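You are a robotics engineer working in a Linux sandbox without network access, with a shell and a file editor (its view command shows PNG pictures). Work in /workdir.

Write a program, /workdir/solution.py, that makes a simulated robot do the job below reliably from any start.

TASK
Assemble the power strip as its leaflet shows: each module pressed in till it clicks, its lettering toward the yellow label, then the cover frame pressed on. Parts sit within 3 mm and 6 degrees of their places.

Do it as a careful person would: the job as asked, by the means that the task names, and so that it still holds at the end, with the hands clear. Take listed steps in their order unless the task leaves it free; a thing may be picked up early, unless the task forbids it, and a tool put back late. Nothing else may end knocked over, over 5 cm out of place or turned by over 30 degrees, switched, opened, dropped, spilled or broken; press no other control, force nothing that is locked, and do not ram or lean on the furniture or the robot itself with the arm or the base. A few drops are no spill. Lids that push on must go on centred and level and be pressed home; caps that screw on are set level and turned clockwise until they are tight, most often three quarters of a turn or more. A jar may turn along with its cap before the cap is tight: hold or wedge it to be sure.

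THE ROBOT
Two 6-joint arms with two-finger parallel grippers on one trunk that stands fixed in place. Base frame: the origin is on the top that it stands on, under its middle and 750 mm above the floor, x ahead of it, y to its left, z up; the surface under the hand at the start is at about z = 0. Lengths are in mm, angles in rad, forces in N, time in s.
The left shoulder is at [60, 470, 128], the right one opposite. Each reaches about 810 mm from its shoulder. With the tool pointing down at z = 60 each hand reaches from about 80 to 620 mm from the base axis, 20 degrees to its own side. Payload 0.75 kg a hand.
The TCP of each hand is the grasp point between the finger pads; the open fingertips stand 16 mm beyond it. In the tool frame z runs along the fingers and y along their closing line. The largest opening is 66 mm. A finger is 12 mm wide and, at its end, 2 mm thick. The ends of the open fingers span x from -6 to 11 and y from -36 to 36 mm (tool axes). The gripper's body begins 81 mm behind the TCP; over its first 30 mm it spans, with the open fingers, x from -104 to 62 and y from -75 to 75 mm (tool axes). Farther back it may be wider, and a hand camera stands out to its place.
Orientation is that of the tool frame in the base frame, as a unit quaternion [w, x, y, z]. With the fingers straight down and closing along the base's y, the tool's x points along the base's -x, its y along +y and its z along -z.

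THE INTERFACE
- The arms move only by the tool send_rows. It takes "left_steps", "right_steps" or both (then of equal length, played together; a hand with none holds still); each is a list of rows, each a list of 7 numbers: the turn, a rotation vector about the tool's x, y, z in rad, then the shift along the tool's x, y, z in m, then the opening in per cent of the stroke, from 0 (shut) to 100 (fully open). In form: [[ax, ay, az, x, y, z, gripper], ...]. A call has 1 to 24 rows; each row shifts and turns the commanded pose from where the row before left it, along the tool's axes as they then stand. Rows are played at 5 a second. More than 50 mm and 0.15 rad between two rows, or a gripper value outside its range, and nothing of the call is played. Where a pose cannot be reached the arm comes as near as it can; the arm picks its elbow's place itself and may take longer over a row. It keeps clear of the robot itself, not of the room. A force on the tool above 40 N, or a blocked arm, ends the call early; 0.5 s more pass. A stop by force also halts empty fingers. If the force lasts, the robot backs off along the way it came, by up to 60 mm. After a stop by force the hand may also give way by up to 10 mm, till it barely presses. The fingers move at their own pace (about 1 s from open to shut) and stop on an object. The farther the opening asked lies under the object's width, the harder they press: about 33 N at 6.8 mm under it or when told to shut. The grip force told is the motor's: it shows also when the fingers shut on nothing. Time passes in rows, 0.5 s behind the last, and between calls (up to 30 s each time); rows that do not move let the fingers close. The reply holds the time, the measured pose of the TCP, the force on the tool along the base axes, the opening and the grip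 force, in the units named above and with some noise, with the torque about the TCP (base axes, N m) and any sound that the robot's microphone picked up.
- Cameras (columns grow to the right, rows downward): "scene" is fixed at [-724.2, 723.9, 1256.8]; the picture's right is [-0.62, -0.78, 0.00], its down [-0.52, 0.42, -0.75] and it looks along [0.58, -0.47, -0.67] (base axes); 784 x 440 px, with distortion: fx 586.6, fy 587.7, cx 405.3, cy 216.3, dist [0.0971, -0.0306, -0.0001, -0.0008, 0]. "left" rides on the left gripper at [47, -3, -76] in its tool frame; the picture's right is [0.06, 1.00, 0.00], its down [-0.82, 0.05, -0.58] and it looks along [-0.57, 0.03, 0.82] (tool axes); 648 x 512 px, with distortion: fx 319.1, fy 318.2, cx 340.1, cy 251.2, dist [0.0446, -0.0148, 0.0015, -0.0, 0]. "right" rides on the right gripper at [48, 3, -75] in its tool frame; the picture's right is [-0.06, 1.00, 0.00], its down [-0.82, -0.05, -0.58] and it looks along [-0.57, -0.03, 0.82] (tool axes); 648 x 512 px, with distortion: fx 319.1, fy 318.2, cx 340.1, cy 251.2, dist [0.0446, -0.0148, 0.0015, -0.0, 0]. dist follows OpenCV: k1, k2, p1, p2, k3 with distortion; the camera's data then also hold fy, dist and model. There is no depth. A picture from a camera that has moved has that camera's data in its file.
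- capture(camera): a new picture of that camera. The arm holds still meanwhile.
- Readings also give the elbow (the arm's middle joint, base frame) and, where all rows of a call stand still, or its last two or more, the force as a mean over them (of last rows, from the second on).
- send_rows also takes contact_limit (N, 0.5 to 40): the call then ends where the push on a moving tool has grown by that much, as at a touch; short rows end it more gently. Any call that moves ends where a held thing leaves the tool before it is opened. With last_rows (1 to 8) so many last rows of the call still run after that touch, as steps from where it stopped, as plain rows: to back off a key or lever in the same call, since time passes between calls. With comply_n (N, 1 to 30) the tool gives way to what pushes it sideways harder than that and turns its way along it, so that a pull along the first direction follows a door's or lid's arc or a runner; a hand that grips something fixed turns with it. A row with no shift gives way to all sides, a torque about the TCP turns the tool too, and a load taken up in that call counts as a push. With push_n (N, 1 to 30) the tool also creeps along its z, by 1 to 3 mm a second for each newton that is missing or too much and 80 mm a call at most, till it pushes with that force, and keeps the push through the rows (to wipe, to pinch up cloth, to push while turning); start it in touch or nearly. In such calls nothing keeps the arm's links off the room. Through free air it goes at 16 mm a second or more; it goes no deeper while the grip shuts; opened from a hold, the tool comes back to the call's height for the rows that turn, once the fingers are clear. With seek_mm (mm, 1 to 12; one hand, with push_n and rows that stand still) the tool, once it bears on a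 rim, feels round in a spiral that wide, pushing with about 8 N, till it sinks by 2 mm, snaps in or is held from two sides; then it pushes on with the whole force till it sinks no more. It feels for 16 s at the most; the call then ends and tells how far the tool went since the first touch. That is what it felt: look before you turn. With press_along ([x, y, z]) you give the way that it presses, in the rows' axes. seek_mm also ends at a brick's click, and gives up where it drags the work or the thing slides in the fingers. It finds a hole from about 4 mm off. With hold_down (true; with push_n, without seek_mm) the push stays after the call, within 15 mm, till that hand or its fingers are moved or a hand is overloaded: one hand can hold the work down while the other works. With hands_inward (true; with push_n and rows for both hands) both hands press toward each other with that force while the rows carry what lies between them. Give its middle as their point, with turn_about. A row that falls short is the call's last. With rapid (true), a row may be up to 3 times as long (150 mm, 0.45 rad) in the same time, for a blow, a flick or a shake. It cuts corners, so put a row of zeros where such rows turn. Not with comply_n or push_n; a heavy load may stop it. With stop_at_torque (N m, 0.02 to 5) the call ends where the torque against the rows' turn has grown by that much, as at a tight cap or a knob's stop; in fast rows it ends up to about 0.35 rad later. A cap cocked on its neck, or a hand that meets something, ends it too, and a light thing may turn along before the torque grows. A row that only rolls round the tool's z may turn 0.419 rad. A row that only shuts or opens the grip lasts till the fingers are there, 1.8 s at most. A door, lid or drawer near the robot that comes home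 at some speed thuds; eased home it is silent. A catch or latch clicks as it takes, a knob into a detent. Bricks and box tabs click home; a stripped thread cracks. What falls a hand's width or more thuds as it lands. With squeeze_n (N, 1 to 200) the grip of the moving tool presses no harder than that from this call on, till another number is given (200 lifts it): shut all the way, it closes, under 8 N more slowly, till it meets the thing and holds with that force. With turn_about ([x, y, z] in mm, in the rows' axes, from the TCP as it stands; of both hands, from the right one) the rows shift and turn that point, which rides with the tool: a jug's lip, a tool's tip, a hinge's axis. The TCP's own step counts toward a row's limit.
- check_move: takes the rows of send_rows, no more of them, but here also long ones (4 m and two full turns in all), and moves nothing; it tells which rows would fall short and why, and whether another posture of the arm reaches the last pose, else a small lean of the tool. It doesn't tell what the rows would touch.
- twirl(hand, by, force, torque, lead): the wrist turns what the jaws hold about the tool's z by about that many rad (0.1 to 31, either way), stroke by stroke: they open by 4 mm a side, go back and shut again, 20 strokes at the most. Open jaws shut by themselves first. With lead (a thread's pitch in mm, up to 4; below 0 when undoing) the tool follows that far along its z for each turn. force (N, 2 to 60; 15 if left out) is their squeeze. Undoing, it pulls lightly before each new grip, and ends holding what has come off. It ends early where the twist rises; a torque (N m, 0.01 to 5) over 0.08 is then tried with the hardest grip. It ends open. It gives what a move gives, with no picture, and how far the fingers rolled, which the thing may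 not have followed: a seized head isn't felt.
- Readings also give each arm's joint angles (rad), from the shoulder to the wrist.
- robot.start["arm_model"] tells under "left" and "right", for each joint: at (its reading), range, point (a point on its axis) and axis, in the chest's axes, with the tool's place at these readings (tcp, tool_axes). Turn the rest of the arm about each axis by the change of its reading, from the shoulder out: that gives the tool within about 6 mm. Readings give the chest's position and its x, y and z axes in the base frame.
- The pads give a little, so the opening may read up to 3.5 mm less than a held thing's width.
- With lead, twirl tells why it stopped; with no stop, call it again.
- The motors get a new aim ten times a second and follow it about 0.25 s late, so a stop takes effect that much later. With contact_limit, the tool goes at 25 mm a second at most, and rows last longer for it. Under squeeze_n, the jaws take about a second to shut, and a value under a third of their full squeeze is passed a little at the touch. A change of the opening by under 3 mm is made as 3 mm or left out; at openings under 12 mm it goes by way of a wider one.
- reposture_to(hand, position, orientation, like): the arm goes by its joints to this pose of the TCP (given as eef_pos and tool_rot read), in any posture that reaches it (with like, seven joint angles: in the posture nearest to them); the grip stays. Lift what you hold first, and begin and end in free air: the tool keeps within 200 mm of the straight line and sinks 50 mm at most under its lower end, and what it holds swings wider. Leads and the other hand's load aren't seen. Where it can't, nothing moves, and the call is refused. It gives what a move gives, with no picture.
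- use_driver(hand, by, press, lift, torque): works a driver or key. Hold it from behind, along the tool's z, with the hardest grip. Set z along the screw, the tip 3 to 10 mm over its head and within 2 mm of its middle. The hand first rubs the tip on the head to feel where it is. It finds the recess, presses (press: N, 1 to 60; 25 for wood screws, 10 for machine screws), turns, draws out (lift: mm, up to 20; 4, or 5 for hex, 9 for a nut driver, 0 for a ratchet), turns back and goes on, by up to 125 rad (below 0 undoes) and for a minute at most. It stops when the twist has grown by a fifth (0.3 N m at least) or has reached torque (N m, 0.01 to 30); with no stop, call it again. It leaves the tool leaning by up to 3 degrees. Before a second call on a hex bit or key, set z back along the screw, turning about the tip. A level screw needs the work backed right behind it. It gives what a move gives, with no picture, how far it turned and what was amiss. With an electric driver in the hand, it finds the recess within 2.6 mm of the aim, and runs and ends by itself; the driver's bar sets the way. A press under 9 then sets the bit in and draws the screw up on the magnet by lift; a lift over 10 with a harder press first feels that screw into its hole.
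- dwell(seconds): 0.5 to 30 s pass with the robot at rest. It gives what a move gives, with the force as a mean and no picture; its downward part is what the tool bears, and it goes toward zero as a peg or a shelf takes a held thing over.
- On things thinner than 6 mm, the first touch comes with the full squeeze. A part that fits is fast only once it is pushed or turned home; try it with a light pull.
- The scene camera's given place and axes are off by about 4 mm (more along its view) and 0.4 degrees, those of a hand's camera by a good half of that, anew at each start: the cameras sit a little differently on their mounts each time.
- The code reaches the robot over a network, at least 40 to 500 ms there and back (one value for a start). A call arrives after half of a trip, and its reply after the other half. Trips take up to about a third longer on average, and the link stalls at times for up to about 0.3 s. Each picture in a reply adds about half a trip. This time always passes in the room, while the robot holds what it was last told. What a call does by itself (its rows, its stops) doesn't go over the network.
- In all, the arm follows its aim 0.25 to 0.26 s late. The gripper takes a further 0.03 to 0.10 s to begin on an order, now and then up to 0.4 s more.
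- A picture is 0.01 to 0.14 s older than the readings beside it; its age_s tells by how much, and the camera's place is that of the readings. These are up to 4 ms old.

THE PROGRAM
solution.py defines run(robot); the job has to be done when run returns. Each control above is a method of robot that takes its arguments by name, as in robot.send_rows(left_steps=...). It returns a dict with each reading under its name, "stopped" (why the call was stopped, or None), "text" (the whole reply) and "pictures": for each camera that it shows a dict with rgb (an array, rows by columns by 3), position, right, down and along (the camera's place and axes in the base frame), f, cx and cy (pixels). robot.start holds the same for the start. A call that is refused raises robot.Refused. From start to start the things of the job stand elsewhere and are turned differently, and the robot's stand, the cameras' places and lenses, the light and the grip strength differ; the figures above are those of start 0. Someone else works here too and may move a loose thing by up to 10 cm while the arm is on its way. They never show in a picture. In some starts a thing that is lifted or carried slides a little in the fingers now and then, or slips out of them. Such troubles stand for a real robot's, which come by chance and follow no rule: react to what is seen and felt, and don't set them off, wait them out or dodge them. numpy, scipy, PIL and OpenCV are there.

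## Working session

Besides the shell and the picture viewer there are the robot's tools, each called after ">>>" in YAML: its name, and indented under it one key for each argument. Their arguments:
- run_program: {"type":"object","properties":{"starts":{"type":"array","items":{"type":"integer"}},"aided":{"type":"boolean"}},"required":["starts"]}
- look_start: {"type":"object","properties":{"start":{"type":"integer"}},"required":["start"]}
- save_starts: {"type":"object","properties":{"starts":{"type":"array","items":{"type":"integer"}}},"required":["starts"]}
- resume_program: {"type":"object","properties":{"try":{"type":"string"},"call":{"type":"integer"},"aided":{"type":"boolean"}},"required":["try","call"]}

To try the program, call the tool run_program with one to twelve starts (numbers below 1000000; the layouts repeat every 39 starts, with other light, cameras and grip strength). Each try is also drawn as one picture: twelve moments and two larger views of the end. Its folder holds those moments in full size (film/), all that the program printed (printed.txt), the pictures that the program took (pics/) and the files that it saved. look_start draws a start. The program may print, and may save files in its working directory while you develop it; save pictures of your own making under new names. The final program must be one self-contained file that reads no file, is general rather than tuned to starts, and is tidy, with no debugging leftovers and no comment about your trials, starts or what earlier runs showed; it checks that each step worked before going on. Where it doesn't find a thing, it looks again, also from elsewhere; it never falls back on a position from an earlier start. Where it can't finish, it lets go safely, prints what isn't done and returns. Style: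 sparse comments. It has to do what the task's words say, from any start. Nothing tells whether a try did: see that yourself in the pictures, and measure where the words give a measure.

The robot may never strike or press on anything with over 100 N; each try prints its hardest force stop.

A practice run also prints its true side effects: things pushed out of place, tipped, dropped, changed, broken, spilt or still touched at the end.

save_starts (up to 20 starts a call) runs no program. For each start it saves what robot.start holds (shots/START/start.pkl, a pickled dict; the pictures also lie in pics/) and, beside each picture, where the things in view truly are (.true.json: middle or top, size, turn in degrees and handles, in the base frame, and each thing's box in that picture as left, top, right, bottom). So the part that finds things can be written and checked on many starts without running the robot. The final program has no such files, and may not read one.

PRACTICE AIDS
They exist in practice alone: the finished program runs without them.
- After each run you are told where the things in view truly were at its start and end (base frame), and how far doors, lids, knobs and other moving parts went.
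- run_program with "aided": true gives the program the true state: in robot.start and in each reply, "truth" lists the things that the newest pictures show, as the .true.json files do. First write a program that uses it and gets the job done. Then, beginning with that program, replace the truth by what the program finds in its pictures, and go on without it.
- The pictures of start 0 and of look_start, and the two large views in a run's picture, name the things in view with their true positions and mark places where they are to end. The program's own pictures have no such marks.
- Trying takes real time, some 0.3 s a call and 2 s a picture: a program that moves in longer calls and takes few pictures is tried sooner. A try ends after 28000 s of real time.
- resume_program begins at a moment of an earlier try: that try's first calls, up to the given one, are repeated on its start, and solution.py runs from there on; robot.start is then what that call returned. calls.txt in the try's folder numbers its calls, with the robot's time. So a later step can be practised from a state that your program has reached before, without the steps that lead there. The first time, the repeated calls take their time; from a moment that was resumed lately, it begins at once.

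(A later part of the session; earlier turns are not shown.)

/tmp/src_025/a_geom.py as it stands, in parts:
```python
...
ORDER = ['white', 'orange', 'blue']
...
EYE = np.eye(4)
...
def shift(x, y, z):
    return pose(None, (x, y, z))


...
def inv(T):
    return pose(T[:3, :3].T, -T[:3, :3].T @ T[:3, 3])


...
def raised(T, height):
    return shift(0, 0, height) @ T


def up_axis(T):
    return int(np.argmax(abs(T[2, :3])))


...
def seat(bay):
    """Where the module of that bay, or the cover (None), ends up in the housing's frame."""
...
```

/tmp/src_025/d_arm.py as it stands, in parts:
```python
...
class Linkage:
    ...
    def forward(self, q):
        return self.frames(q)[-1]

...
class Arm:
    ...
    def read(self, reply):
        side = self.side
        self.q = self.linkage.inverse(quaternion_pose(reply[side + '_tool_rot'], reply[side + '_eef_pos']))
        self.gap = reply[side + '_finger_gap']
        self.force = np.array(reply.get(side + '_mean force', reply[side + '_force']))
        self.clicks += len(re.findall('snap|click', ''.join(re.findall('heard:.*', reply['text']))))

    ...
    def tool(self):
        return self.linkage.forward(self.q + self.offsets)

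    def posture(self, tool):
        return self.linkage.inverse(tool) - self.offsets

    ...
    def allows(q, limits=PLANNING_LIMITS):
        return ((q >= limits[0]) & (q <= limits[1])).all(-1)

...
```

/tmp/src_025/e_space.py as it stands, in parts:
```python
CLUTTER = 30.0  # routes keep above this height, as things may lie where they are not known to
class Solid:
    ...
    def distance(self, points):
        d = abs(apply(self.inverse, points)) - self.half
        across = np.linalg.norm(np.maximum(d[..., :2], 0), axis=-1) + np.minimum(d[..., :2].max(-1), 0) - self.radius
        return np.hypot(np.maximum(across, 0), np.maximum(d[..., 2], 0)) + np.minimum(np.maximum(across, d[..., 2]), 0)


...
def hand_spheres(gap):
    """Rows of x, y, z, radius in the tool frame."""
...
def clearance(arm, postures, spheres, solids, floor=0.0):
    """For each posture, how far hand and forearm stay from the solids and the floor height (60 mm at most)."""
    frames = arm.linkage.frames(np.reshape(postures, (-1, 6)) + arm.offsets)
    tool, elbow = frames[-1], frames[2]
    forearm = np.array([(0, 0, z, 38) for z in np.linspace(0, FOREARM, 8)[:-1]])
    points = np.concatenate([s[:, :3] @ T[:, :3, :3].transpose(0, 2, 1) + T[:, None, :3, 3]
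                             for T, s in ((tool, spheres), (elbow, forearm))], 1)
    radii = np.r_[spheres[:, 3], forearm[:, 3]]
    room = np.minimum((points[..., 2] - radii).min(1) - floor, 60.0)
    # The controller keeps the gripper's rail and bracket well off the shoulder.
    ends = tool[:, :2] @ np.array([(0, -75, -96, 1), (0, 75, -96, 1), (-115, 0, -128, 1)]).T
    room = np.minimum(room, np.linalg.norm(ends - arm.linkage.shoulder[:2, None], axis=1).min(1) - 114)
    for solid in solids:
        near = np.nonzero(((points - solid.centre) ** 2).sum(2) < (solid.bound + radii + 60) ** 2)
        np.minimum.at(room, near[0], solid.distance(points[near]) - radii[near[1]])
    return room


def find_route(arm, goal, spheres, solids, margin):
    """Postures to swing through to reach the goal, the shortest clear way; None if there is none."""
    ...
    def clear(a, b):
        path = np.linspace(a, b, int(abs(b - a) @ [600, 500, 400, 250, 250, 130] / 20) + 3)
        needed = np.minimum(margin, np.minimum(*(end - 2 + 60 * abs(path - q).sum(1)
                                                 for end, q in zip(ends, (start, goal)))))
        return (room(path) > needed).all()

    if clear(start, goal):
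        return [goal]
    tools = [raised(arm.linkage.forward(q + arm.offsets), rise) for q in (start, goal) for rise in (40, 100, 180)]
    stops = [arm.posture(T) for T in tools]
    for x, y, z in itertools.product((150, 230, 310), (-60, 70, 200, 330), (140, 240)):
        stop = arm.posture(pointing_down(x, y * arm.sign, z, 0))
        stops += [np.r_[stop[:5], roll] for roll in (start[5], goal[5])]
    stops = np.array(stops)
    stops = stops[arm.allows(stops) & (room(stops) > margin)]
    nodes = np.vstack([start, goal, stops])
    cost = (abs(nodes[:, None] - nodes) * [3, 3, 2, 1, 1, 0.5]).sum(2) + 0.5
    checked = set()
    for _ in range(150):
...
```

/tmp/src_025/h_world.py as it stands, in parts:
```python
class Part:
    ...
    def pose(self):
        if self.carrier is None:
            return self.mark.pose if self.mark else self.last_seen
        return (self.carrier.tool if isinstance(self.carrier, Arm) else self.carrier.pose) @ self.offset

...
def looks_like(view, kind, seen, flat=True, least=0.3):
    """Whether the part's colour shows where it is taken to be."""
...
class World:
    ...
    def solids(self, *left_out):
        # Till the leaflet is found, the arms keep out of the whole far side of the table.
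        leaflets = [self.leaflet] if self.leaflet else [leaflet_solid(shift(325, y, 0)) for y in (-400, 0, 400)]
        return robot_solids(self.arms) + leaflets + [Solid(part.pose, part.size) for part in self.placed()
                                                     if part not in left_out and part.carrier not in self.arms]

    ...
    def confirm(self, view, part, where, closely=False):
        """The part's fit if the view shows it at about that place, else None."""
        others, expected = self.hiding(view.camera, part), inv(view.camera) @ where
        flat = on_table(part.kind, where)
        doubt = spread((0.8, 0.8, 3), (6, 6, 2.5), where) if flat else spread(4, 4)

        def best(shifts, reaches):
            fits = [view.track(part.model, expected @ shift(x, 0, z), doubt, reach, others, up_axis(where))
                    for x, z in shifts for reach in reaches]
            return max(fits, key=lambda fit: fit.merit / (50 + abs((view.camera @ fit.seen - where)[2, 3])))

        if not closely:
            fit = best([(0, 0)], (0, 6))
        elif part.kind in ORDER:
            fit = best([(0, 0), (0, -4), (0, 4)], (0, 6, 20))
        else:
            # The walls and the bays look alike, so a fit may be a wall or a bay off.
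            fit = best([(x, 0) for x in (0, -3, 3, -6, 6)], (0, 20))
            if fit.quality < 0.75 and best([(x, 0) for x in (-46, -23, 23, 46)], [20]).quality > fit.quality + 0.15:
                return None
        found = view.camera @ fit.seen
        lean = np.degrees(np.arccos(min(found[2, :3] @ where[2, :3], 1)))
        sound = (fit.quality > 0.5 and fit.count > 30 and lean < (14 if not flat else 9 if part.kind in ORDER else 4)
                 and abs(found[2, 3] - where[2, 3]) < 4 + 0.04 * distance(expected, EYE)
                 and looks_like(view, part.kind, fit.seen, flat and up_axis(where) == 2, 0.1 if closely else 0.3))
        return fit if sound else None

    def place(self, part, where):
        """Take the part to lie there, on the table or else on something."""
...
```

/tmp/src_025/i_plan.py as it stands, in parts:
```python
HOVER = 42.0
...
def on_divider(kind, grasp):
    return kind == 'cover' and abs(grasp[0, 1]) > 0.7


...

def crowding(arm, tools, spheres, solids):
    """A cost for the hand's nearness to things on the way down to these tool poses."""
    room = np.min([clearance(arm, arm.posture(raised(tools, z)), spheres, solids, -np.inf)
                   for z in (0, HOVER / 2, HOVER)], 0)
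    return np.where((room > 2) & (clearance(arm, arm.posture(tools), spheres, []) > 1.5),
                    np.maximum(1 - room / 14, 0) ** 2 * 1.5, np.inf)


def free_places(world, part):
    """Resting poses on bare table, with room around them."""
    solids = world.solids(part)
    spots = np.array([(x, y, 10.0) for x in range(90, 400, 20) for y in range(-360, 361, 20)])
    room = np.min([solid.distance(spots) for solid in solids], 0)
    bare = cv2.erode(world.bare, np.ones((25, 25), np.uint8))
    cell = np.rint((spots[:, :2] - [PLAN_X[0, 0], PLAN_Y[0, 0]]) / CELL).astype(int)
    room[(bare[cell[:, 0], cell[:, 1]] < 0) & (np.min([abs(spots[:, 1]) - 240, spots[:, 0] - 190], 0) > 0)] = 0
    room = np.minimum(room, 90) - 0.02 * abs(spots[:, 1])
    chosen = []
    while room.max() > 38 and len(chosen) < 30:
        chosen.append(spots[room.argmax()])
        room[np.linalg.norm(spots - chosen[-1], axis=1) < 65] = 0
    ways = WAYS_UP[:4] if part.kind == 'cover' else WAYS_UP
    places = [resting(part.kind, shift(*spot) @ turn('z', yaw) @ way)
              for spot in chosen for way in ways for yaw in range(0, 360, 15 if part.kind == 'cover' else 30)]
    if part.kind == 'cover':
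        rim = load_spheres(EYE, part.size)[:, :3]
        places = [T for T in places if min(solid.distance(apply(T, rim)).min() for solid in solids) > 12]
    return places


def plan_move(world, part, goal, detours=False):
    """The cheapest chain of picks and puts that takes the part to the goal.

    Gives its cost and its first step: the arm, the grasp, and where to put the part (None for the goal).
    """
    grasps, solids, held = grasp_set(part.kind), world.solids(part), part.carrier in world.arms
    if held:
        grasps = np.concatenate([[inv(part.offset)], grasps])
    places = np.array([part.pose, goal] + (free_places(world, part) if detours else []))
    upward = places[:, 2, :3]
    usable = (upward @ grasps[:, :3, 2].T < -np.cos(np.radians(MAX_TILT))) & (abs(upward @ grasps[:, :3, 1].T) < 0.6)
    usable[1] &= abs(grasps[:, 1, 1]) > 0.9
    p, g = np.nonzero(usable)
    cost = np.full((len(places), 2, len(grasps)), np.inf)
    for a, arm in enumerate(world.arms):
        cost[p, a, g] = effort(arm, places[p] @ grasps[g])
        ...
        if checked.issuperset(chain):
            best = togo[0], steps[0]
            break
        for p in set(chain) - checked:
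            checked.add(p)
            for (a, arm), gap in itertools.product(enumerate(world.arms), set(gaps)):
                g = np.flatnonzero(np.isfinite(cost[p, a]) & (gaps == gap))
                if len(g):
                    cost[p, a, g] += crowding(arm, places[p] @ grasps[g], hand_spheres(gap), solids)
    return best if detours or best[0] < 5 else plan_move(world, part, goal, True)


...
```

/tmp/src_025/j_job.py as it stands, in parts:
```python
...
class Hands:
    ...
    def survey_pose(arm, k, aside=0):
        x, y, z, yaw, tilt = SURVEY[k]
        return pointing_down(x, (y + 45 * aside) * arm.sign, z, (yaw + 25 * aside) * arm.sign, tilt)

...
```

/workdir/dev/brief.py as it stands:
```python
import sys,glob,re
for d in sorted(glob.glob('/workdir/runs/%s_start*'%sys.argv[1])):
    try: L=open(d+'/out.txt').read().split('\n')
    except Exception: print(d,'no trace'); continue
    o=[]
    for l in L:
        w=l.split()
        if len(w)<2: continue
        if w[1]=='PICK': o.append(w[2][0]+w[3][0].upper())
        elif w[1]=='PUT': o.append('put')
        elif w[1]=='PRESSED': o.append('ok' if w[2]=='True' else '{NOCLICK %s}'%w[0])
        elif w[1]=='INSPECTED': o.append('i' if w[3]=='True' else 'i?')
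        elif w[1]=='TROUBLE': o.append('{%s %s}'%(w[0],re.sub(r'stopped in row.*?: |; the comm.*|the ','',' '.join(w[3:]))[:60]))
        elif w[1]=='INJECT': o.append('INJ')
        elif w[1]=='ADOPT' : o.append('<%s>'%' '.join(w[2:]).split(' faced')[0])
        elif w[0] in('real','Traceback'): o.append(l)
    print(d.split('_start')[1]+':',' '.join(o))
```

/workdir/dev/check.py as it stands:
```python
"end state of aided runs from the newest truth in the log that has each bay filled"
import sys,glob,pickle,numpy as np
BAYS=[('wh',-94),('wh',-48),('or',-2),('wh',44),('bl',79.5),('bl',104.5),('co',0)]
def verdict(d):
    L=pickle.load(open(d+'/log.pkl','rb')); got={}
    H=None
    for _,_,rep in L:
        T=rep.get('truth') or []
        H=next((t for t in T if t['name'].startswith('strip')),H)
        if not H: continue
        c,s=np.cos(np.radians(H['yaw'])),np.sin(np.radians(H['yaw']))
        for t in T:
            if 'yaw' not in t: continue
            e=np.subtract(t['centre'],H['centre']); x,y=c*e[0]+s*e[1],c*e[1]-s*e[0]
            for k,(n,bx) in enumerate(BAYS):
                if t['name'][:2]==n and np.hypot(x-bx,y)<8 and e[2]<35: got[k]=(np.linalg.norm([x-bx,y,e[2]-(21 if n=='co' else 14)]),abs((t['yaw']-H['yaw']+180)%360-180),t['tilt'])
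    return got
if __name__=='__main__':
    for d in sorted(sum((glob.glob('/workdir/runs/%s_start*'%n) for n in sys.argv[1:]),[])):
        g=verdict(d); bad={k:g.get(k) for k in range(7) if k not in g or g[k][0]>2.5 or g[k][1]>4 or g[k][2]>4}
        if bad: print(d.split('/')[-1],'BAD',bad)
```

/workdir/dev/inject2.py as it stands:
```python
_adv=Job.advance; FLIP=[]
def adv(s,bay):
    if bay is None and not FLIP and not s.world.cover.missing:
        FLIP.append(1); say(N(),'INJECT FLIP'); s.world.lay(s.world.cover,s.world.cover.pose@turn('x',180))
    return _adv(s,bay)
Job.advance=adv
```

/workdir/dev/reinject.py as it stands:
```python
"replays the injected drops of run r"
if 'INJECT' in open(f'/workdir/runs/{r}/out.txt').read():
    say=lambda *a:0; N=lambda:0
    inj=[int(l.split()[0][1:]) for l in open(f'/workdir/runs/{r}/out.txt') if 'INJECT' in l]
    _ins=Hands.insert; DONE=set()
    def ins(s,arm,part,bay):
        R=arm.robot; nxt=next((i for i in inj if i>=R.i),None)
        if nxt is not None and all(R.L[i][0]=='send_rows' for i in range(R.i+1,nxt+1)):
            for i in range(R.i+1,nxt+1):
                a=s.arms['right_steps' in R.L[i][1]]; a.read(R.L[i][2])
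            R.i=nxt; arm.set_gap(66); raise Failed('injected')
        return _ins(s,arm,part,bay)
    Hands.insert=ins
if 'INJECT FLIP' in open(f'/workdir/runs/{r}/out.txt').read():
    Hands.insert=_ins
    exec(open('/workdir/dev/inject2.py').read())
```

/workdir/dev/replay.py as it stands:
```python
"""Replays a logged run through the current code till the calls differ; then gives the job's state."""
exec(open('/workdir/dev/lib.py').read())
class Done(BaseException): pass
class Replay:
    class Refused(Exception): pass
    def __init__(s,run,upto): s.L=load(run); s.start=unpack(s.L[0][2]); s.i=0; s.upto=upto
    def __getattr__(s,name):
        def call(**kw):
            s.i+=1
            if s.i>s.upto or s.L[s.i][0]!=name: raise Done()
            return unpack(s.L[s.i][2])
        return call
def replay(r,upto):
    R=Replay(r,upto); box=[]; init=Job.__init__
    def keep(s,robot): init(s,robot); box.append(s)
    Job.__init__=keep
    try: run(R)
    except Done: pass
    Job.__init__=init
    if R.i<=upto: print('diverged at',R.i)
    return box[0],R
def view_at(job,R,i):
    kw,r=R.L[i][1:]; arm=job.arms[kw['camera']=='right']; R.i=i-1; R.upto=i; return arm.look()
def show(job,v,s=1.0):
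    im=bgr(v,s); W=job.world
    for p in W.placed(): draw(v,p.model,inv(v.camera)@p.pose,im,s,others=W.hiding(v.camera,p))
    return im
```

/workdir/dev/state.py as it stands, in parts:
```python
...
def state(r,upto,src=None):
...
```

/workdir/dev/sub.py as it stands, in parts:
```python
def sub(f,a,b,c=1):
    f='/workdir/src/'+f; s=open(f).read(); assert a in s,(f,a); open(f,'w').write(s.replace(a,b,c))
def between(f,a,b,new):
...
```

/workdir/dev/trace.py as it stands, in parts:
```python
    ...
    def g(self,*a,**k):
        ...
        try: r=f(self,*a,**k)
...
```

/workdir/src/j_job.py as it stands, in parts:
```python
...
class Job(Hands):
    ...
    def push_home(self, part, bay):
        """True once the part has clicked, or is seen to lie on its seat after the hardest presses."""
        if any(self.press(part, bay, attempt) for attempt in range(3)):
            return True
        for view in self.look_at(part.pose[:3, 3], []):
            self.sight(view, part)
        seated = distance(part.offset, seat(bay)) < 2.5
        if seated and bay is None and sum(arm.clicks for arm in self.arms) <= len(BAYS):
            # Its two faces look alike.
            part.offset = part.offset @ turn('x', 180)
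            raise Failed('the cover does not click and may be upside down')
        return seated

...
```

View /workdir/v/a.png

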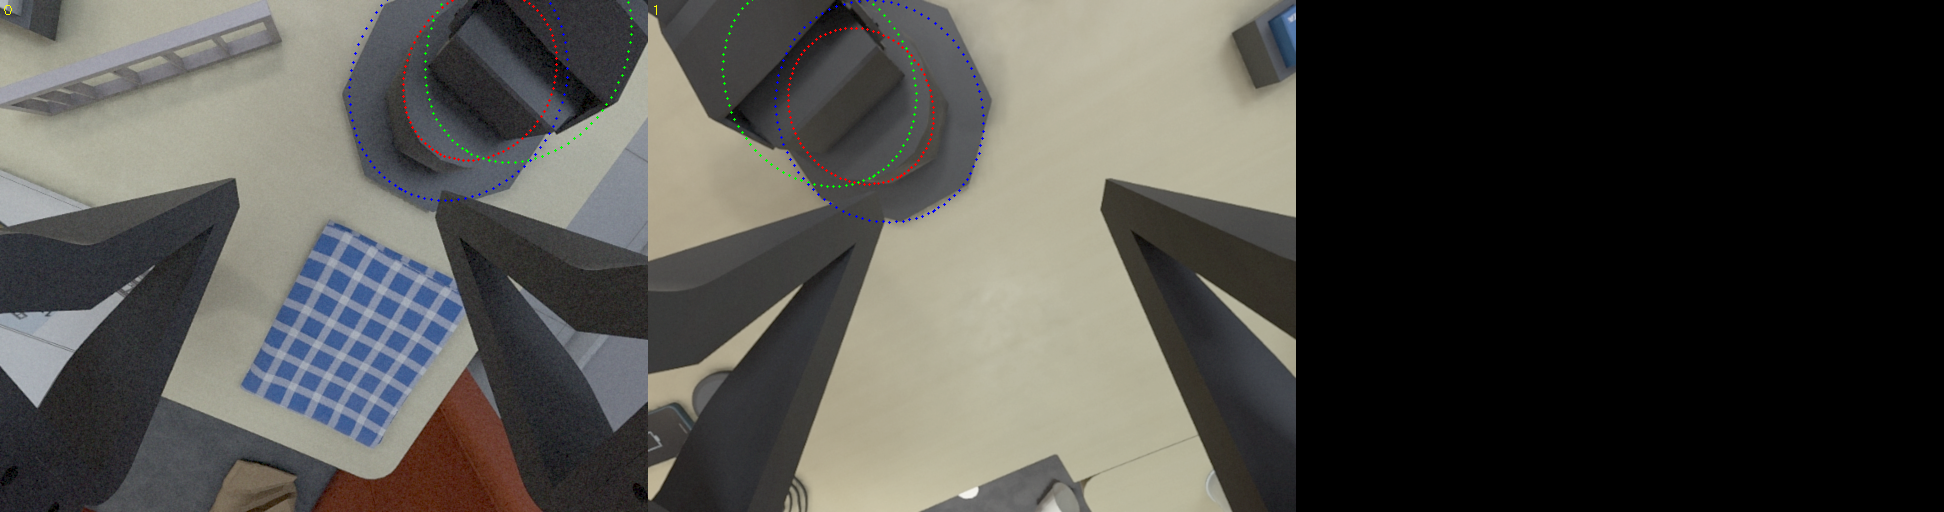

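View /workdir/runs/025_start9/film/10_920s.png

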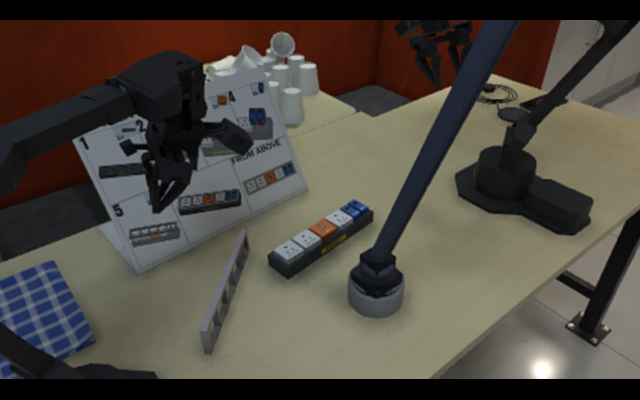

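```bash
cd /workdir && python - <<'P'
exec(open('/workdir/dev/sub.py').read())
sub('i_plan.py',"grasps = np.concatenate([[inv(part.offset)], grasps])","grasps = np.concatenate([[inv(part.offset) @ shift(0, 0, -2.5)], grasps])")
between('i_plan.py',"def crowding(","def free_places(",'''def crowding(arm, tools, spheres, solids, lengthwise=False):
    """A cost for the hand's nearness to things on the way down, or along its own length, to these tool poses."""
    way = [raised(tools, z) for z in (0, HOVER / 2, HOVER)] + [tools @ shift(0, 0, -HOVER)] * lengthwise
    way = arm.posture(np.array(way))
    room = np.min([clearance(arm, q, spheres, solids, -np.inf) for q in way], 0)
    clear = (room > 2) & (clearance(arm, way[0], spheres, []) > 1.5) & arm.allows(way[-1])
    return np.where(clear, np.maximum(1 - room / 14, 0) ** 2 * 1.5, np.inf)


''')
sub('i_plan.py',"""                    cost[p, a, g] += crowding(arm, places[p] @ grasps[g], hand_spheres(gap), solids)
""","""                    inside = on_divider(part.kind, grasps[g[0]])
                    cost[p, a, g] += crowding(arm, places[p] @ grasps[g], hand_spheres(gap), solids, inside)
""")
sub('i_plan.py',"return kind == 'cover' and abs(grasp[0, 1]) > 0.7","return kind == 'cover' and bool(abs(grasp[0, 1]) > 0.7)")
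sub('e_space.py',"""    tools = [raised(arm.linkage.forward(q + arm.offsets), rise) for q in (start, goal) for rise in (40, 100, 180)]
    stops = [arm.posture(T) for T in tools]
""","""    steps = [(0, 0, 40), (0, 0, 100), (0, 0, 180), (70, 0, 50), (-70, 0, 50), (0, 70, 50), (0, -70, 50)]
    stops = [arm.posture(shift(*step) @ arm.linkage.forward(q + arm.offsets)) for q in (start, goal) for step in steps]
""")
sub('e_space.py',"""    # The controller keeps the gripper's rail and bracket well off the shoulder.
    ends = tool[:, :2] @ np.array([(0, -75, -96, 1), (0, 75, -96, 1), (-115, 0, -128, 1)]).T
    room = np.minimum(room, np.linalg.norm(ends - arm.linkage.shoulder[:2, None], axis=1).min(1) - 114)
""","""    # The gripper's rail and bracket, its fingertips and its load all keep well off the shoulder.
    ends = np.array([(0, -75, -96, 1), (0, 75, -96, 1), (-115, 0, -128, 1)]) @ tool.transpose(0, 2, 1)
    for spots, berth in ((ends, 114), (points[:, radii == 0], 100)):
        room = np.minimum(room, np.linalg.norm(spots[..., :2] - arm.linkage.shoulder[:2], axis=2).min(1) - berth)
""")
sub('h_world.py',"""        sound = (fit.quality > 0.5 and fit.count > 30 and lean < (14 if not flat else 9 if part.kind in ORDER else 4)
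                 and abs(found[2, 3] - where[2, 3]) < 4 + 0.04 * distance(expected, EYE)
                 and looks_like(view, part.kind, fit.seen, flat and up_axis(where) == 2, 0.1 if closely else 0.3))
        return fit if sound else None
""","""        sound = (fit.quality > 0.5 and fit.count > 30 and lean < (14 if not flat else 9 if part.kind in ORDER else 4)
                 and abs(found[2, 3] - where[2, 3]) < 4 + 0.04 * distance(expected, EYE))
        if sound and not (closely and part is self.cover):
            sound = looks_like(view, part.kind, fit.seen, flat and up_axis(where) == 2, 0.1 if closely else 0.3)
        return fit if sound else None
""")
P
cat > dev/t59.py <<'P'
exec(open('/workdir/dev/state.py').read())
job,R=state('025_start15',496); W=job.world; arm=job.arms[0]
print(find_route(arm,arm.posture(job.survey_pose(arm,-1)),hand_spheres(arm.gap),W.solids(),14))
arm.read(R.L[497][2]); print(find_route(arm,arm.posture(job.survey_pose(arm,-1)),hand_spheres(66),W.solids(),14))
c,s=plan_move(W,W.cover,raised(W.housing.pose@seat(None),6)); print(c,s and s[0].side)
P
awk 'length>120{print FILENAME": "FNR": "length}' src/*.py; OMP_NUM_THREADS=1 python dev/t59.py
```

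```text
None
None
14.874424150249633 left
```

```bash
cd /workdir && cat > dev/t59.py <<'P'
exec(open('/workdir/dev/state.py').read())
job,R=state('025_start15',496); W=job.world; arm=job.arms[0]
room=functools.partial(clearance,arm,spheres=hand_spheres(arm.gap),solids=W.solids(),floor=CLUTTER)
goal=arm.posture(job.survey_pose(arm,-1)); print(arm.q,goal,room([arm.q,goal]))
for step in [(0, 0, 40), (0, 0, 100), (0, 0, 180), (70, 0, 50), (-70, 0, 50), (0, 70, 50), (0, -70, 50)]:
    q=arm.posture(shift(*step)@arm.tool); P=np.linspace(arm.q,q,10); print(step,q,arm.allows(q),room(P).round(),(60*abs(P-arm.q).sum(1)).round()[1])
P=np.linspace(arm.q,goal,20); print(room(P).round(),(60*abs(P-arm.q).sum(1)).round()[1])
P
OMP_NUM_THREADS=1 python dev/t59.py
```

```text
[-0.2  -0.57  2.77 -1.    1.01 -1.17] [-0.53 -0.46  1.92 -0.22  1.97 -0.57] [-1.31 42.72]
(0, 0, 40) [-0.2  -0.68  2.67 -0.91  1.14 -1.36] True [-1. -1. -1. -1. -0. -0. -1. -1. -1. -1.] 4.0
(0, 0, 100) [-0.2  -0.76  2.5  -0.85  1.3  -1.56] True [-1.  1.  2.  3.  3.  3.  3.  2.  1. -1.] 9.0
(0, 0, 180) [-0.2  -0.77  2.23 -0.82  1.49 -1.76] True [-1.  4.  8. 11. 12. 12. 10.  8.  4. -1.] 13.0
(70, 0, 50) [-0.13 -0.41  2.47 -0.93  1.14 -1.26] True [-1.  3.  8. 13. 18. 23. 28. 33. 39. 44.] 5.0
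(-70, 0, 50) [-0.41 -1.06  2.76 -0.82  1.17 -1.74] True [ -1.  -3.  -5.  -6. -11. -19. -27. -36. -44. -53.] 11.0
(0, 70, 50) [ 0.33 -0.68  2.63 -0.78  1.52 -1.05] True [ -1.  -6. -12. -17. -23. -29. -35. -41. -47. -53.] 11.0
(0, -70, 50) [-0.64 -0.57  2.57 -0.94  0.81 -1.64] True [-1.  5. 12. 19. 25. 27. 28. 30. 32. 34.] 9.0
[-1. -3. -5. -6. -6. -6. -5. -4. -2.  1.  5.  9. 13. 18. 22. 27. 31. 36. 39. 43.] 11.0
```

```bash
cd /workdir && python - <<'P'
exec(open('/workdir/dev/sub.py').read())
sub('e_space.py',"end - 2 + 60 * abs(path - q).sum(1)","end - 2 + 4 * margin * abs(path - q).sum(1)")
P
cat > dev/t59.py <<'P'
exec(open('/workdir/dev/state.py').read())
job,R=state('025_start15',496); W=job.world; arm=job.arms[0]
print(find_route(arm,arm.posture(job.survey_pose(arm,-1)),hand_spheres(arm.gap),W.solids(),4))
P
OMP_NUM_THREADS=1 python dev/t59.py; cp -r src /tmp/src_026; ./build.sh dev/hook.py dev/trace.py dev/inject2.py
```

```text
[array([-0.13, -0.41,  2.47, -0.93,  1.14, -1.26]), array([-0.53, -0.46,  1.92, -0.22,  1.97, -0.57])]
2006 solution.py
```

>>> run_program:
  starts: [1,3,9,15,21,27,5,33]
  aided: true

```text
start 1: the program ran to its end; ended at 707 s after 417 calls; force stops 0; side effects: none; picture: runs/026_start1/film.png
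truly, at the start (base frame, mm): strip housing middle [248.0, -54.0, 15.0], turned -86.0 degrees; white socket module middle [142.0, 327.0, 13.0], turned -6.0 degrees; white socket module middle [487.0, -341.0, 13.0], turned 144.0 degrees; orange charger module middle [206.0, -415.0, 13.0], turned 167.0 degrees; white socket module middle [146.0, 39.0, 13.0], turned -80.0 degrees; blue data module middle [171.0, -184.0, 11.0], turned -42.0 degrees; blue data module middle [292.0, 266.0, 11.0], turned 6.0 degrees; cover frame middle [345.0, -31.0, 6.0], turned -92.0 degrees; power strip leaflet middle [526.0, -21.0, 133.0], turned -88.0 degrees
truly, at the end (base frame, mm): strip housing middle [248.0, -54.0, 15.0], turned -86.0 degrees; white socket module middle [251.0, -98.0, 29.0], turned -86.0 degrees; white socket module middle [245.0, -6.0, 29.0], turned -86.0 degrees; orange charger module middle [248.0, -52.0, 29.0], turned -86.0 degrees; white socket module middle [242.0, 40.0, 29.0], turned -86.0 degrees; blue data module middle [254.0, -133.0, 29.0], turned -86.0 degrees; blue data module middle [256.0, -158.0, 29.0], turned -86.0 degrees; cover frame middle [248.0, -54.0, 36.0], turned -86.0 degrees; tea towel middle [446.0, 465.0, 3.0], its own corners [[320.0, 565.0, 1.0], [319.0, 559.0, 3.0], [327.0, 560.0, 4.0], [330.0, 563.0, 7.0]], 26% lying open
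The power strip is assembled.

start 3: the program ran to its end; ended at 1138 s after 653 calls; force stops 3, the hardest at 41 N; side effects: none; picture: runs/026_start3/film.png
truly, at the start (base frame, mm): strip housing middle [91.0, 110.0, 15.0], turned 7.0 degrees; white socket module middle [181.0, 254.0, 13.0], turned 136.0 degrees; white socket module middle [-4.0, -203.0, 13.0], turned 140.0 degrees; orange charger module middle [340.0, -192.0, 13.0], turned -159.0 degrees; white socket module middle [13.0, 280.0, 13.0], turned 45.0 degrees; blue data module middle [96.0, -129.0, 11.0], turned -60.0 degrees; blue data module middle [199.0, -146.0, 11.0], turned 16.0 degrees; cover frame middle [267.0, -35.0, 6.0], turned -90.0 degrees; power strip leaflet middle [429.0, 100.0, 133.0], turned -90.0 degrees; tea towel middle [346.0, 465.0, 3.0], its own corners [[220.0, 565.0, 1.0], [219.0, 559.0, 3.0], [227.0, 560.0, 4.0], [230.0, 563.0, 7.0]], 26% lying open
truly, at the end (base frame, mm): strip housing middle [91.0, 110.0, 15.0], turned 7.0 degrees; white socket module middle [43.0, 104.0, 29.0], turned 6.0 degrees; white socket module middle [135.0, 115.0, 29.0], turned 7.0 degrees; orange charger module middle [89.0, 110.0, 29.0], turned 7.0 degrees; white socket module middle [-2.0, 99.0, 29.0], turned 6.0 degrees; blue data module middle [195.0, 122.0, 29.0], turned 7.0 degrees; blue data module middle [170.0, 119.0, 29.0], turned 7.0 degrees; cover frame middle [91.0, 110.0, 36.0], turned 7.0 degrees; tea towel middle [346.0, 465.0, 3.0], its own corners [[220.0, 565.0, 1.0], [219.0, 559.0, 3.0], [227.0, 560.0, 4.0], [230.0, 563.0, 7.0]], 26% lying open; power strip leaflet middle [429.0, 100.0, 133.0], turned -90.0 degrees
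The power strip is assembled.

start 9: the program ran to its end; ended at 1032 s after 592 calls; force stops 3, the hardest at 44 N; side effects: none; picture: runs/026_start9/film.png
truly, at the start (base frame, mm): strip housing middle [176.0, -21.0, 15.0], turned -84.0 degrees; white socket module middle [79.0, -166.0, 13.0], turned -115.0 degrees; white socket module middle [163.0, -220.0, 13.0], turned 36.0 degrees; orange charger module middle [273.0, -229.0, 13.0], turned -41.0 degrees; white socket module middle [161.0, 231.0, 13.0], turned 138.0 degrees; blue data module middle [100.0, -330.0, 11.0], turned -62.0 degrees; blue data module middle [56.0, 83.0, 11.0], turned 37.0 degrees; cover frame middle [269.0, 123.0, 6.0], turned -93.0 degrees; power strip leaflet middle [431.0, 103.0, 133.0], turned -87.0 degrees; tea towel middle [346.0, 515.0, 3.0], its own corners [[220.0, 615.0, 1.0], [219.0, 609.0, 3.0], [227.0, 610.0, 4.0], [230.0, 613.0, 7.0]], 26% lying open; used paper cup middle [669.0, -186.0, 46.0], turned -90.0 degrees; pinched used paper cup middle [679.0, -307.0, 46.0], turned -90.0 degrees
truly, at the end (base frame, mm): strip housing middle [176.0, -21.0, 15.0], turned -84.0 degrees; white socket module middle [180.0, -65.0, 29.0], turned -84.0 degrees; white socket module middle [171.0, 26.0, 29.0], turned -84.0 degrees; orange charger module middle [175.0, -19.0, 29.0], turned -84.0 degrees; white socket module middle [166.0, 72.0, 29.0], turned -84.0 degrees; blue data module middle [184.0, -100.0, 29.0], turned -84.0 degrees; blue data module middle [186.0, -125.0, 29.0], turned -84.0 degrees; cover frame middle [176.0, -21.0, 36.0], turned -84.0 degrees; tea towel middle [346.0, 515.0, 3.0], its own corners [[220.0, 615.0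, 1.0], [219.0, 609.0, 3.0], [227.0, 610.0, 4.0], [230.0, 613.0, 7.0]], 26% lying open; power strip leaflet middle [431.0, 103.0, 133.0], turned -87.0 degrees
The power strip is assembled.

start 15: the program ran to its end; ended at 839 s after 517 calls; force stops 4, the hardest at 41 N; side effects: none; picture: runs/026_start15/film.png
truly, at the start (base frame, mm): strip housing middle [190.0, -165.0, 15.0], turned -75.0 degrees; white socket module middle [222.0, 86.0, 13.0], turned 12.0 degrees; white socket module middle [222.0, -437.0, 13.0], turned -142.0 degrees; orange charger module middle [364.0, -295.0, 13.0], turned -149.0 degrees; white socket module middle [153.0, 126.0, 13.0], turned -105.0 degrees; blue data module middle [33.0, -86.0, 11.0], turned 118.0 degrees; blue data module middle [214.0, 165.0, 11.0], turned -6.0 degrees; cover frame middle [334.0, -78.0, 6.0], turned -91.0 degrees; power strip leaflet middle [483.0, 42.0, 133.0], turned -89.0 degrees
truly, at the end (base frame, mm): strip housing middle [190.0, -165.0, 15.0], turned -75.0 degrees; white socket module middle [166.0, -75.0, 29.0], turned -75.0 degrees; white socket module middle [178.0, -119.0, 29.0], turned -75.0 degrees; orange charger module middle [189.0, -163.0, 29.0], turned -75.0 degrees; white socket module middle [201.0, -208.0, 29.0], turned -75.0 degrees; blue data module middle [210.0, -242.0, 29.0], turned -75.0 degrees; blue data module middle [216.0, -266.0, 29.0], turned -75.0 degrees; cover frame middle [190.0, -165.0, 36.0], turned -75.0 degrees; tea towel middle [396.0, 415.0, 3.0], its own corners [[269.0, 515.0, 1.0], [269.0, 509.0, 3.0], [277.0, 510.0, 4.0], [280.0, 513.0, 7.0]], 26% lying open
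The power strip is assembled.

start 21: the program ran to its end; ended at 1433 s after 756 calls; force stops 7, the hardest at 42 N; side effects: none; picture: runs/026_start21/film.png
truly, at the start (base frame, mm): strip housing middle [165.0, 127.0, 15.0], turned -46.0 degrees; white socket module middle [187.0, 347.0, 13.0], turned 66.0 degrees; white socket module middle [246.0, -28.0, 13.0], turned 12.0 degrees; orange charger module middle [381.0, -19.0, 13.0], turned 169.0 degrees; white socket module middle [269.0, 286.0, 13.0], turned -125.0 degrees; blue data module middle [231.0, -201.0, 11.0], turned 150.0 degrees; blue data module middle [310.0, 471.0, 11.0], turned -28.0 degrees; cover frame middle [374.0, 231.0, 6.0], turned -90.0 degrees; power strip leaflet middle [527.0, 294.0, 133.0], turned -89.0 degrees; tea towel middle [446.0, 665.0, 3.0], its own corners [[319.0, 765.0, 1.0], [319.0, 759.0, 3.0], [327.0, 760.0, 4.0], [330.0, 763.0, 7.0]], 26% lying open
truly, at the end (base frame, mm): strip housing middle [165.0, 127.0, 15.0], turned -46.0 degrees; white socket module middle [196.0, 95.0, 29.0], turned -45.0 degrees; white socket module middle [131.0, 161.0, 29.0], turned -45.0 degrees; orange charger module middle [163.0, 128.0, 29.0], turned -45.0 degrees; white socket module middle [99.0, 194.0, 29.0], turned -45.0 degrees; blue data module middle [220.0, 70.0, 29.0], turned -46.0 degrees; blue data module middle [238.0, 52.0, 29.0], turned -46.0 degrees; cover frame middle [165.0, 127.0, 36.0], turned -46.0 degrees; power strip leaflet middle [527.0, 294.0, 133.0], turned -89.0 degrees
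The power strip is assembled.

start 27: the program ran to its end; ended at 1508 s after 807 calls; force stops 8, the hardest at 46 N; side effects: none; picture: runs/026_start27/film.png
truly, at the start (base frame, mm): strip housing middle [44.0, 209.0, 15.0], turned -66.0 degrees; white socket module middle [202.0, 22.0, 13.0], turned 77.0 degrees; white socket module middle [82.0, -87.0, 13.0], turned -42.0 degrees; orange charger module middle [190.0, -88.0, 13.0], turned 149.0 degrees; white socket module middle [197.0, 397.0, 13.0], turned -14.0 degrees; blue data module middle [95.0, -15.0, 11.0], turned -139.0 degrees; blue data module middle [164.0, 105.0, 11.0], turned -132.0 degrees; cover frame middle [282.0, 55.0, 6.0], turned -94.0 degrees; power strip leaflet middle [462.0, 231.0, 133.0], turned -90.0 degrees; tea towel middle [396.0, 615.0, 3.0], its own corners [[269.0, 715.0, 1.0], [269.0, 709.0, 3.0], [277.0, 710.0, 4.0], [280.0, 713.0, 7.0]], 26% lying open; pinched used paper cup middle [729.0, -207.0, 46.0], turned -90.0 degrees
truly, at the end (base frame, mm): strip housing middle [44.0, 209.0, 15.0], turned -66.0 degrees; white socket module middle [25.0, 253.0, 30.0], turned -66.0 degrees; white socket module middle [61.0, 168.0, 29.0], turned -66.0 degrees; orange charger module middle [43.0, 211.0, 30.0], turned -67.0 degrees; white socket module middle [6.0, 295.0, 30.0], turned -66.0 degrees; blue data module middle [86.0, 113.0, 29.0], turned -66.0 degrees; blue data module middle [76.0, 136.0, 29.0], turned -66.0 degrees; cover frame middle [193.0, -65.0, 6.0], turned 74.0 degrees; power strip leaflet middle [462.0, 231.0, 133.0], turned -90.0 degrees; tea towel middle [396.0, 615.0, 3.0], its own corners [[269.0, 715.0, 1.0],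 [269.0, 709.0, 3.0], [277.0, 710.0, 4.0], [280.0, 713.0, 7.0]], 26% lying open
Gave up: the right arm stopped in row 8 (right hand): the held thing left the tool; the commanded pose is now the measured one. Not done: the cover frame.

start 5: the program ran to its end; ended at 1413 s after 719 calls; force stops 7, the hardest at 44 N; side effects: none; picture: runs/026_start5/film.png
truly, at the start (base frame, mm): strip housing middle [202.0, 23.0, 15.0], turned 69.0 degrees; white socket module middle [300.0, 366.0, 13.0], turned 0.0 degrees; white socket module middle [142.0, -256.0, 13.0], turned -78.0 degrees; orange charger module middle [-26.0, -175.0, 13.0], turned -172.0 degrees; white socket module middle [141.0, 254.0, 13.0], turned 39.0 degrees; blue data module middle [232.0, -161.0, 11.0], turned 140.0 degrees; blue data module middle [249.0, 237.0, 11.0], turned 39.0 degrees; cover frame middle [322.0, 2.0, 6.0], turned -90.0 degrees; tea towel middle [396.0, 515.0, 3.0], its own corners [[270.0, 615.0, 1.0], [269.0, 609.0, 3.0], [277.0, 610.0, 4.0], [280.0, 613.0, 7.0]], 26% lying open; power strip leaflet middle [479.0, 122.0, 133.0], turned -86.0 degrees; used paper cup middle [716.0, -76.0, 46.0], turned -111.0 degrees; used paper cup middle [719.0, -186.0, 46.0], turned -90.0 degrees
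truly, at the end (base frame, mm): strip housing middle [202.0, 23.0, 15.0], turned 69.0 degrees; white socket module middle [184.0, -22.0, 29.0], turned 69.0 degrees; white socket module middle [168.0, -65.0, 29.0], turned 69.0 degrees; orange charger module middle [201.0, 21.0, 29.0], turned 69.0 degrees; white socket module middle [218.0, 64.0, 29.0], turned 69.0 degrees; blue data module middle [239.0, 120.0, 30.0], turned 69.0 degrees; blue data module middle [231.0, 97.0, 29.0], turned 69.0 degrees; cover frame middle [202.0, 23.0, 36.0], turned 69.0 degrees; tea towel middle [396.0, 515.0, 3.0], its own corners [[270.0, 615.0, 1.0], [269.0, 609.0, 3.0], [277.0, 610.0, 4.0], [280.0, 613.0, 7.0]], 26% lying open; power strip leaflet middle [479.0, 122.0, 133.0], turned -86.0 degrees
The power strip is assembled.

start 33: the program ran to its end; ended at 588 s after 360 calls; force stops 1, the hardest at 40 N; side effects: none; picture: runs/026_start33/film.png
truly, at the start (base frame, mm): strip housing middle [171.0, -27.0, 15.0], turned -87.0 degrees; white socket module middle [294.0, 308.0, 13.0], turned -66.0 degrees; white socket module middle [369.0, -223.0, 13.0], turned -32.0 degrees; orange charger module middle [199.0, -364.0, 13.0], turned 85.0 degrees; white socket module middle [184.0, 202.0, 13.0], turned -124.0 degrees; blue data module middle [345.0, -146.0, 11.0], turned 18.0 degrees; blue data module middle [380.0, 236.0, 11.0], turned 13.0 degrees; cover frame middle [311.0, 47.0, 6.0], turned -77.0 degrees; power strip leaflet middle [533.0, 105.0, 133.0], turned -90.0 degrees; tea towel middle [446.0, 465.0, 3.0], its own corners [[319.0, 565.0, 1.0], [319.0, 559.0, 3.0], [327.0, 560.0, 4.0], [330.0, 563.0, 7.0]], 26% lying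 open
truly, at the end (base frame, mm): strip housing middle [171.0, -27.0, 15.0], turned -87.0 degrees; white socket module middle [166.0, 67.0, 29.0], turned -87.0 degrees; white socket module middle [173.0, -71.0, 29.0], turned -87.0 degrees; orange charger module middle [170.0, -25.0, 29.0], turned -87.0 degrees; white socket module middle [168.0, 21.0, 29.0], turned -87.0 degrees; blue data module middle [174.0, -107.0, 29.0], turned -87.0 degrees; blue data module middle [176.0, -132.0, 29.0], turned -87.0 degrees; cover frame middle [171.0, -27.0, 36.0], turned -87.0 degrees; tea towel middle [446.0, 465.0, 3.0], its own corners [[319.0, 565.0, 1.0], [319.0, 559.0, 3.0], [327.0, 560.0, 4.0], [330.0, 563.0, 7.0]], 26% lying open
The power strip is assembled.
```

```bash
cd /workdir && python dev/brief.py 026 | sed 's/^\([0-9]*:\).* INJ/\1/; s/cover does not click and may be upside down/FLIP/g; s/{NOCLICK #[0-9]*}/x/g' | cut -c1-1200; python dev/check.py 026; python dev/brief.py 026 | sed 's/ INJ.*//' | grep "{" | cut -c1-400
```

```text
1: cR put cR put cR {#371 cover is not where it was} <cover [ 280. -357. 6.] lean 0 up 2> cR ok real 593 cpu 108
15: cR put cR put cR x x x {#410 FLIP} cL put cR put cR put cL ok real 697 cpu 151
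21: cL put cL put cL x x x {#426 FLIP} cR put cL put cL {#474 cover is not where it was} {#511 cover is not to be found} <cover [273. 363. 29.] lean 0 up 1> cL put cR {#551 cover has moved} cR x x x {#644 FLIP} cL put cR put cR put cL ok real 1111 cpu 350
27: cR put {#278 right arm held thing left tool} <cover [ 72. -121. 5.] lean 4 up 2> cR {#296 right arm held thing left tool} <cover [ 71. -122. 6.] lean 0 up 2> cR put cL x x x {#426 FLIP} cL put cL {#456 left arm held thing left tool} <cover [230. 2. 6.] lean 0 up 2> cL x x x {#553 FLIP} cL put cR put cR {#603 cover is not where it was} <cover [ 350. -229. 6.] lean 0 up 2> cR put cL x x x {#721 FLIP} cL put cR put {#757 right arm held thing left tool} <cover [ 295. -251. 6.] lean 0 up 2> cR put cL put real 1171 cpu 377
3: cR put cL put cL x x x {#496 FLIP} cR {#515 cover sits badly in fingers} cR put cR put cR put cR x ok real 825 cpu 137
33: cL put {#308 left arm held thing left tool} <cover [249. 69. 6.] lean 0 up 2> cL ok real 540 cpu 116
5: cL put cL put cR put cR x x x {#463 FLIP} cL put cL put cL {#512 cover is not where it was} <cover [141. 240. 6.] lean 0 up 2> cL x x x {#609 FLIP} cL put cL put cL put cL ok real 945 cpu 196
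9: cL put cR put cR x x x {#485 FLIP} cR put cR put cR put cR ok real 765 cpu 135
026_start27 BAD {6: (np.float64(0.0), 0.0, 180)}
27: wL ok wL ok wL ok oL {#148 left arm held thing left tool} <orange [ 60. 135. 52.] lean 29 up 2> oL ok bL ok bL ok
```

```bash
cd /workdir; ls; cat build.sh; wc -l src/*.py; diff -rq src /tmp/src_026; ls runs 2>/dev/null | tail -3
```

```text
__pycache__
backup
build.sh
dev
mont.py
pics
runs
shots
solution.py
src
start0
tab.py
v
#!/bin/bash
# build.sh [dev files...]: concatenates src/ (and the given dev files) into solution.py
cd /workdir
python - "$@" <<'P'
import glob,sys
parts=[open(f).read().strip('\n') for f in sorted(glob.glob('src/[a-z]_*.py'))+sys.argv[1:]]
open('solution.py','w').write('\n\n\n'.join(parts)+'\n')
P
python -m py_compile solution.py && wc -l solution.py
  152 src/a_geom.py
  121 src/b_model.py
  196 src/c_view.py
  154 src/d_arm.py
  111 src/e_space.py
  214 src/f_find.py
   63 src/g_calibrate.py
  340 src/h_world.py
  192 src/i_plan.py
  382 src/j_job.py
 1925 total
026_start33
026_start5
026_start9
```

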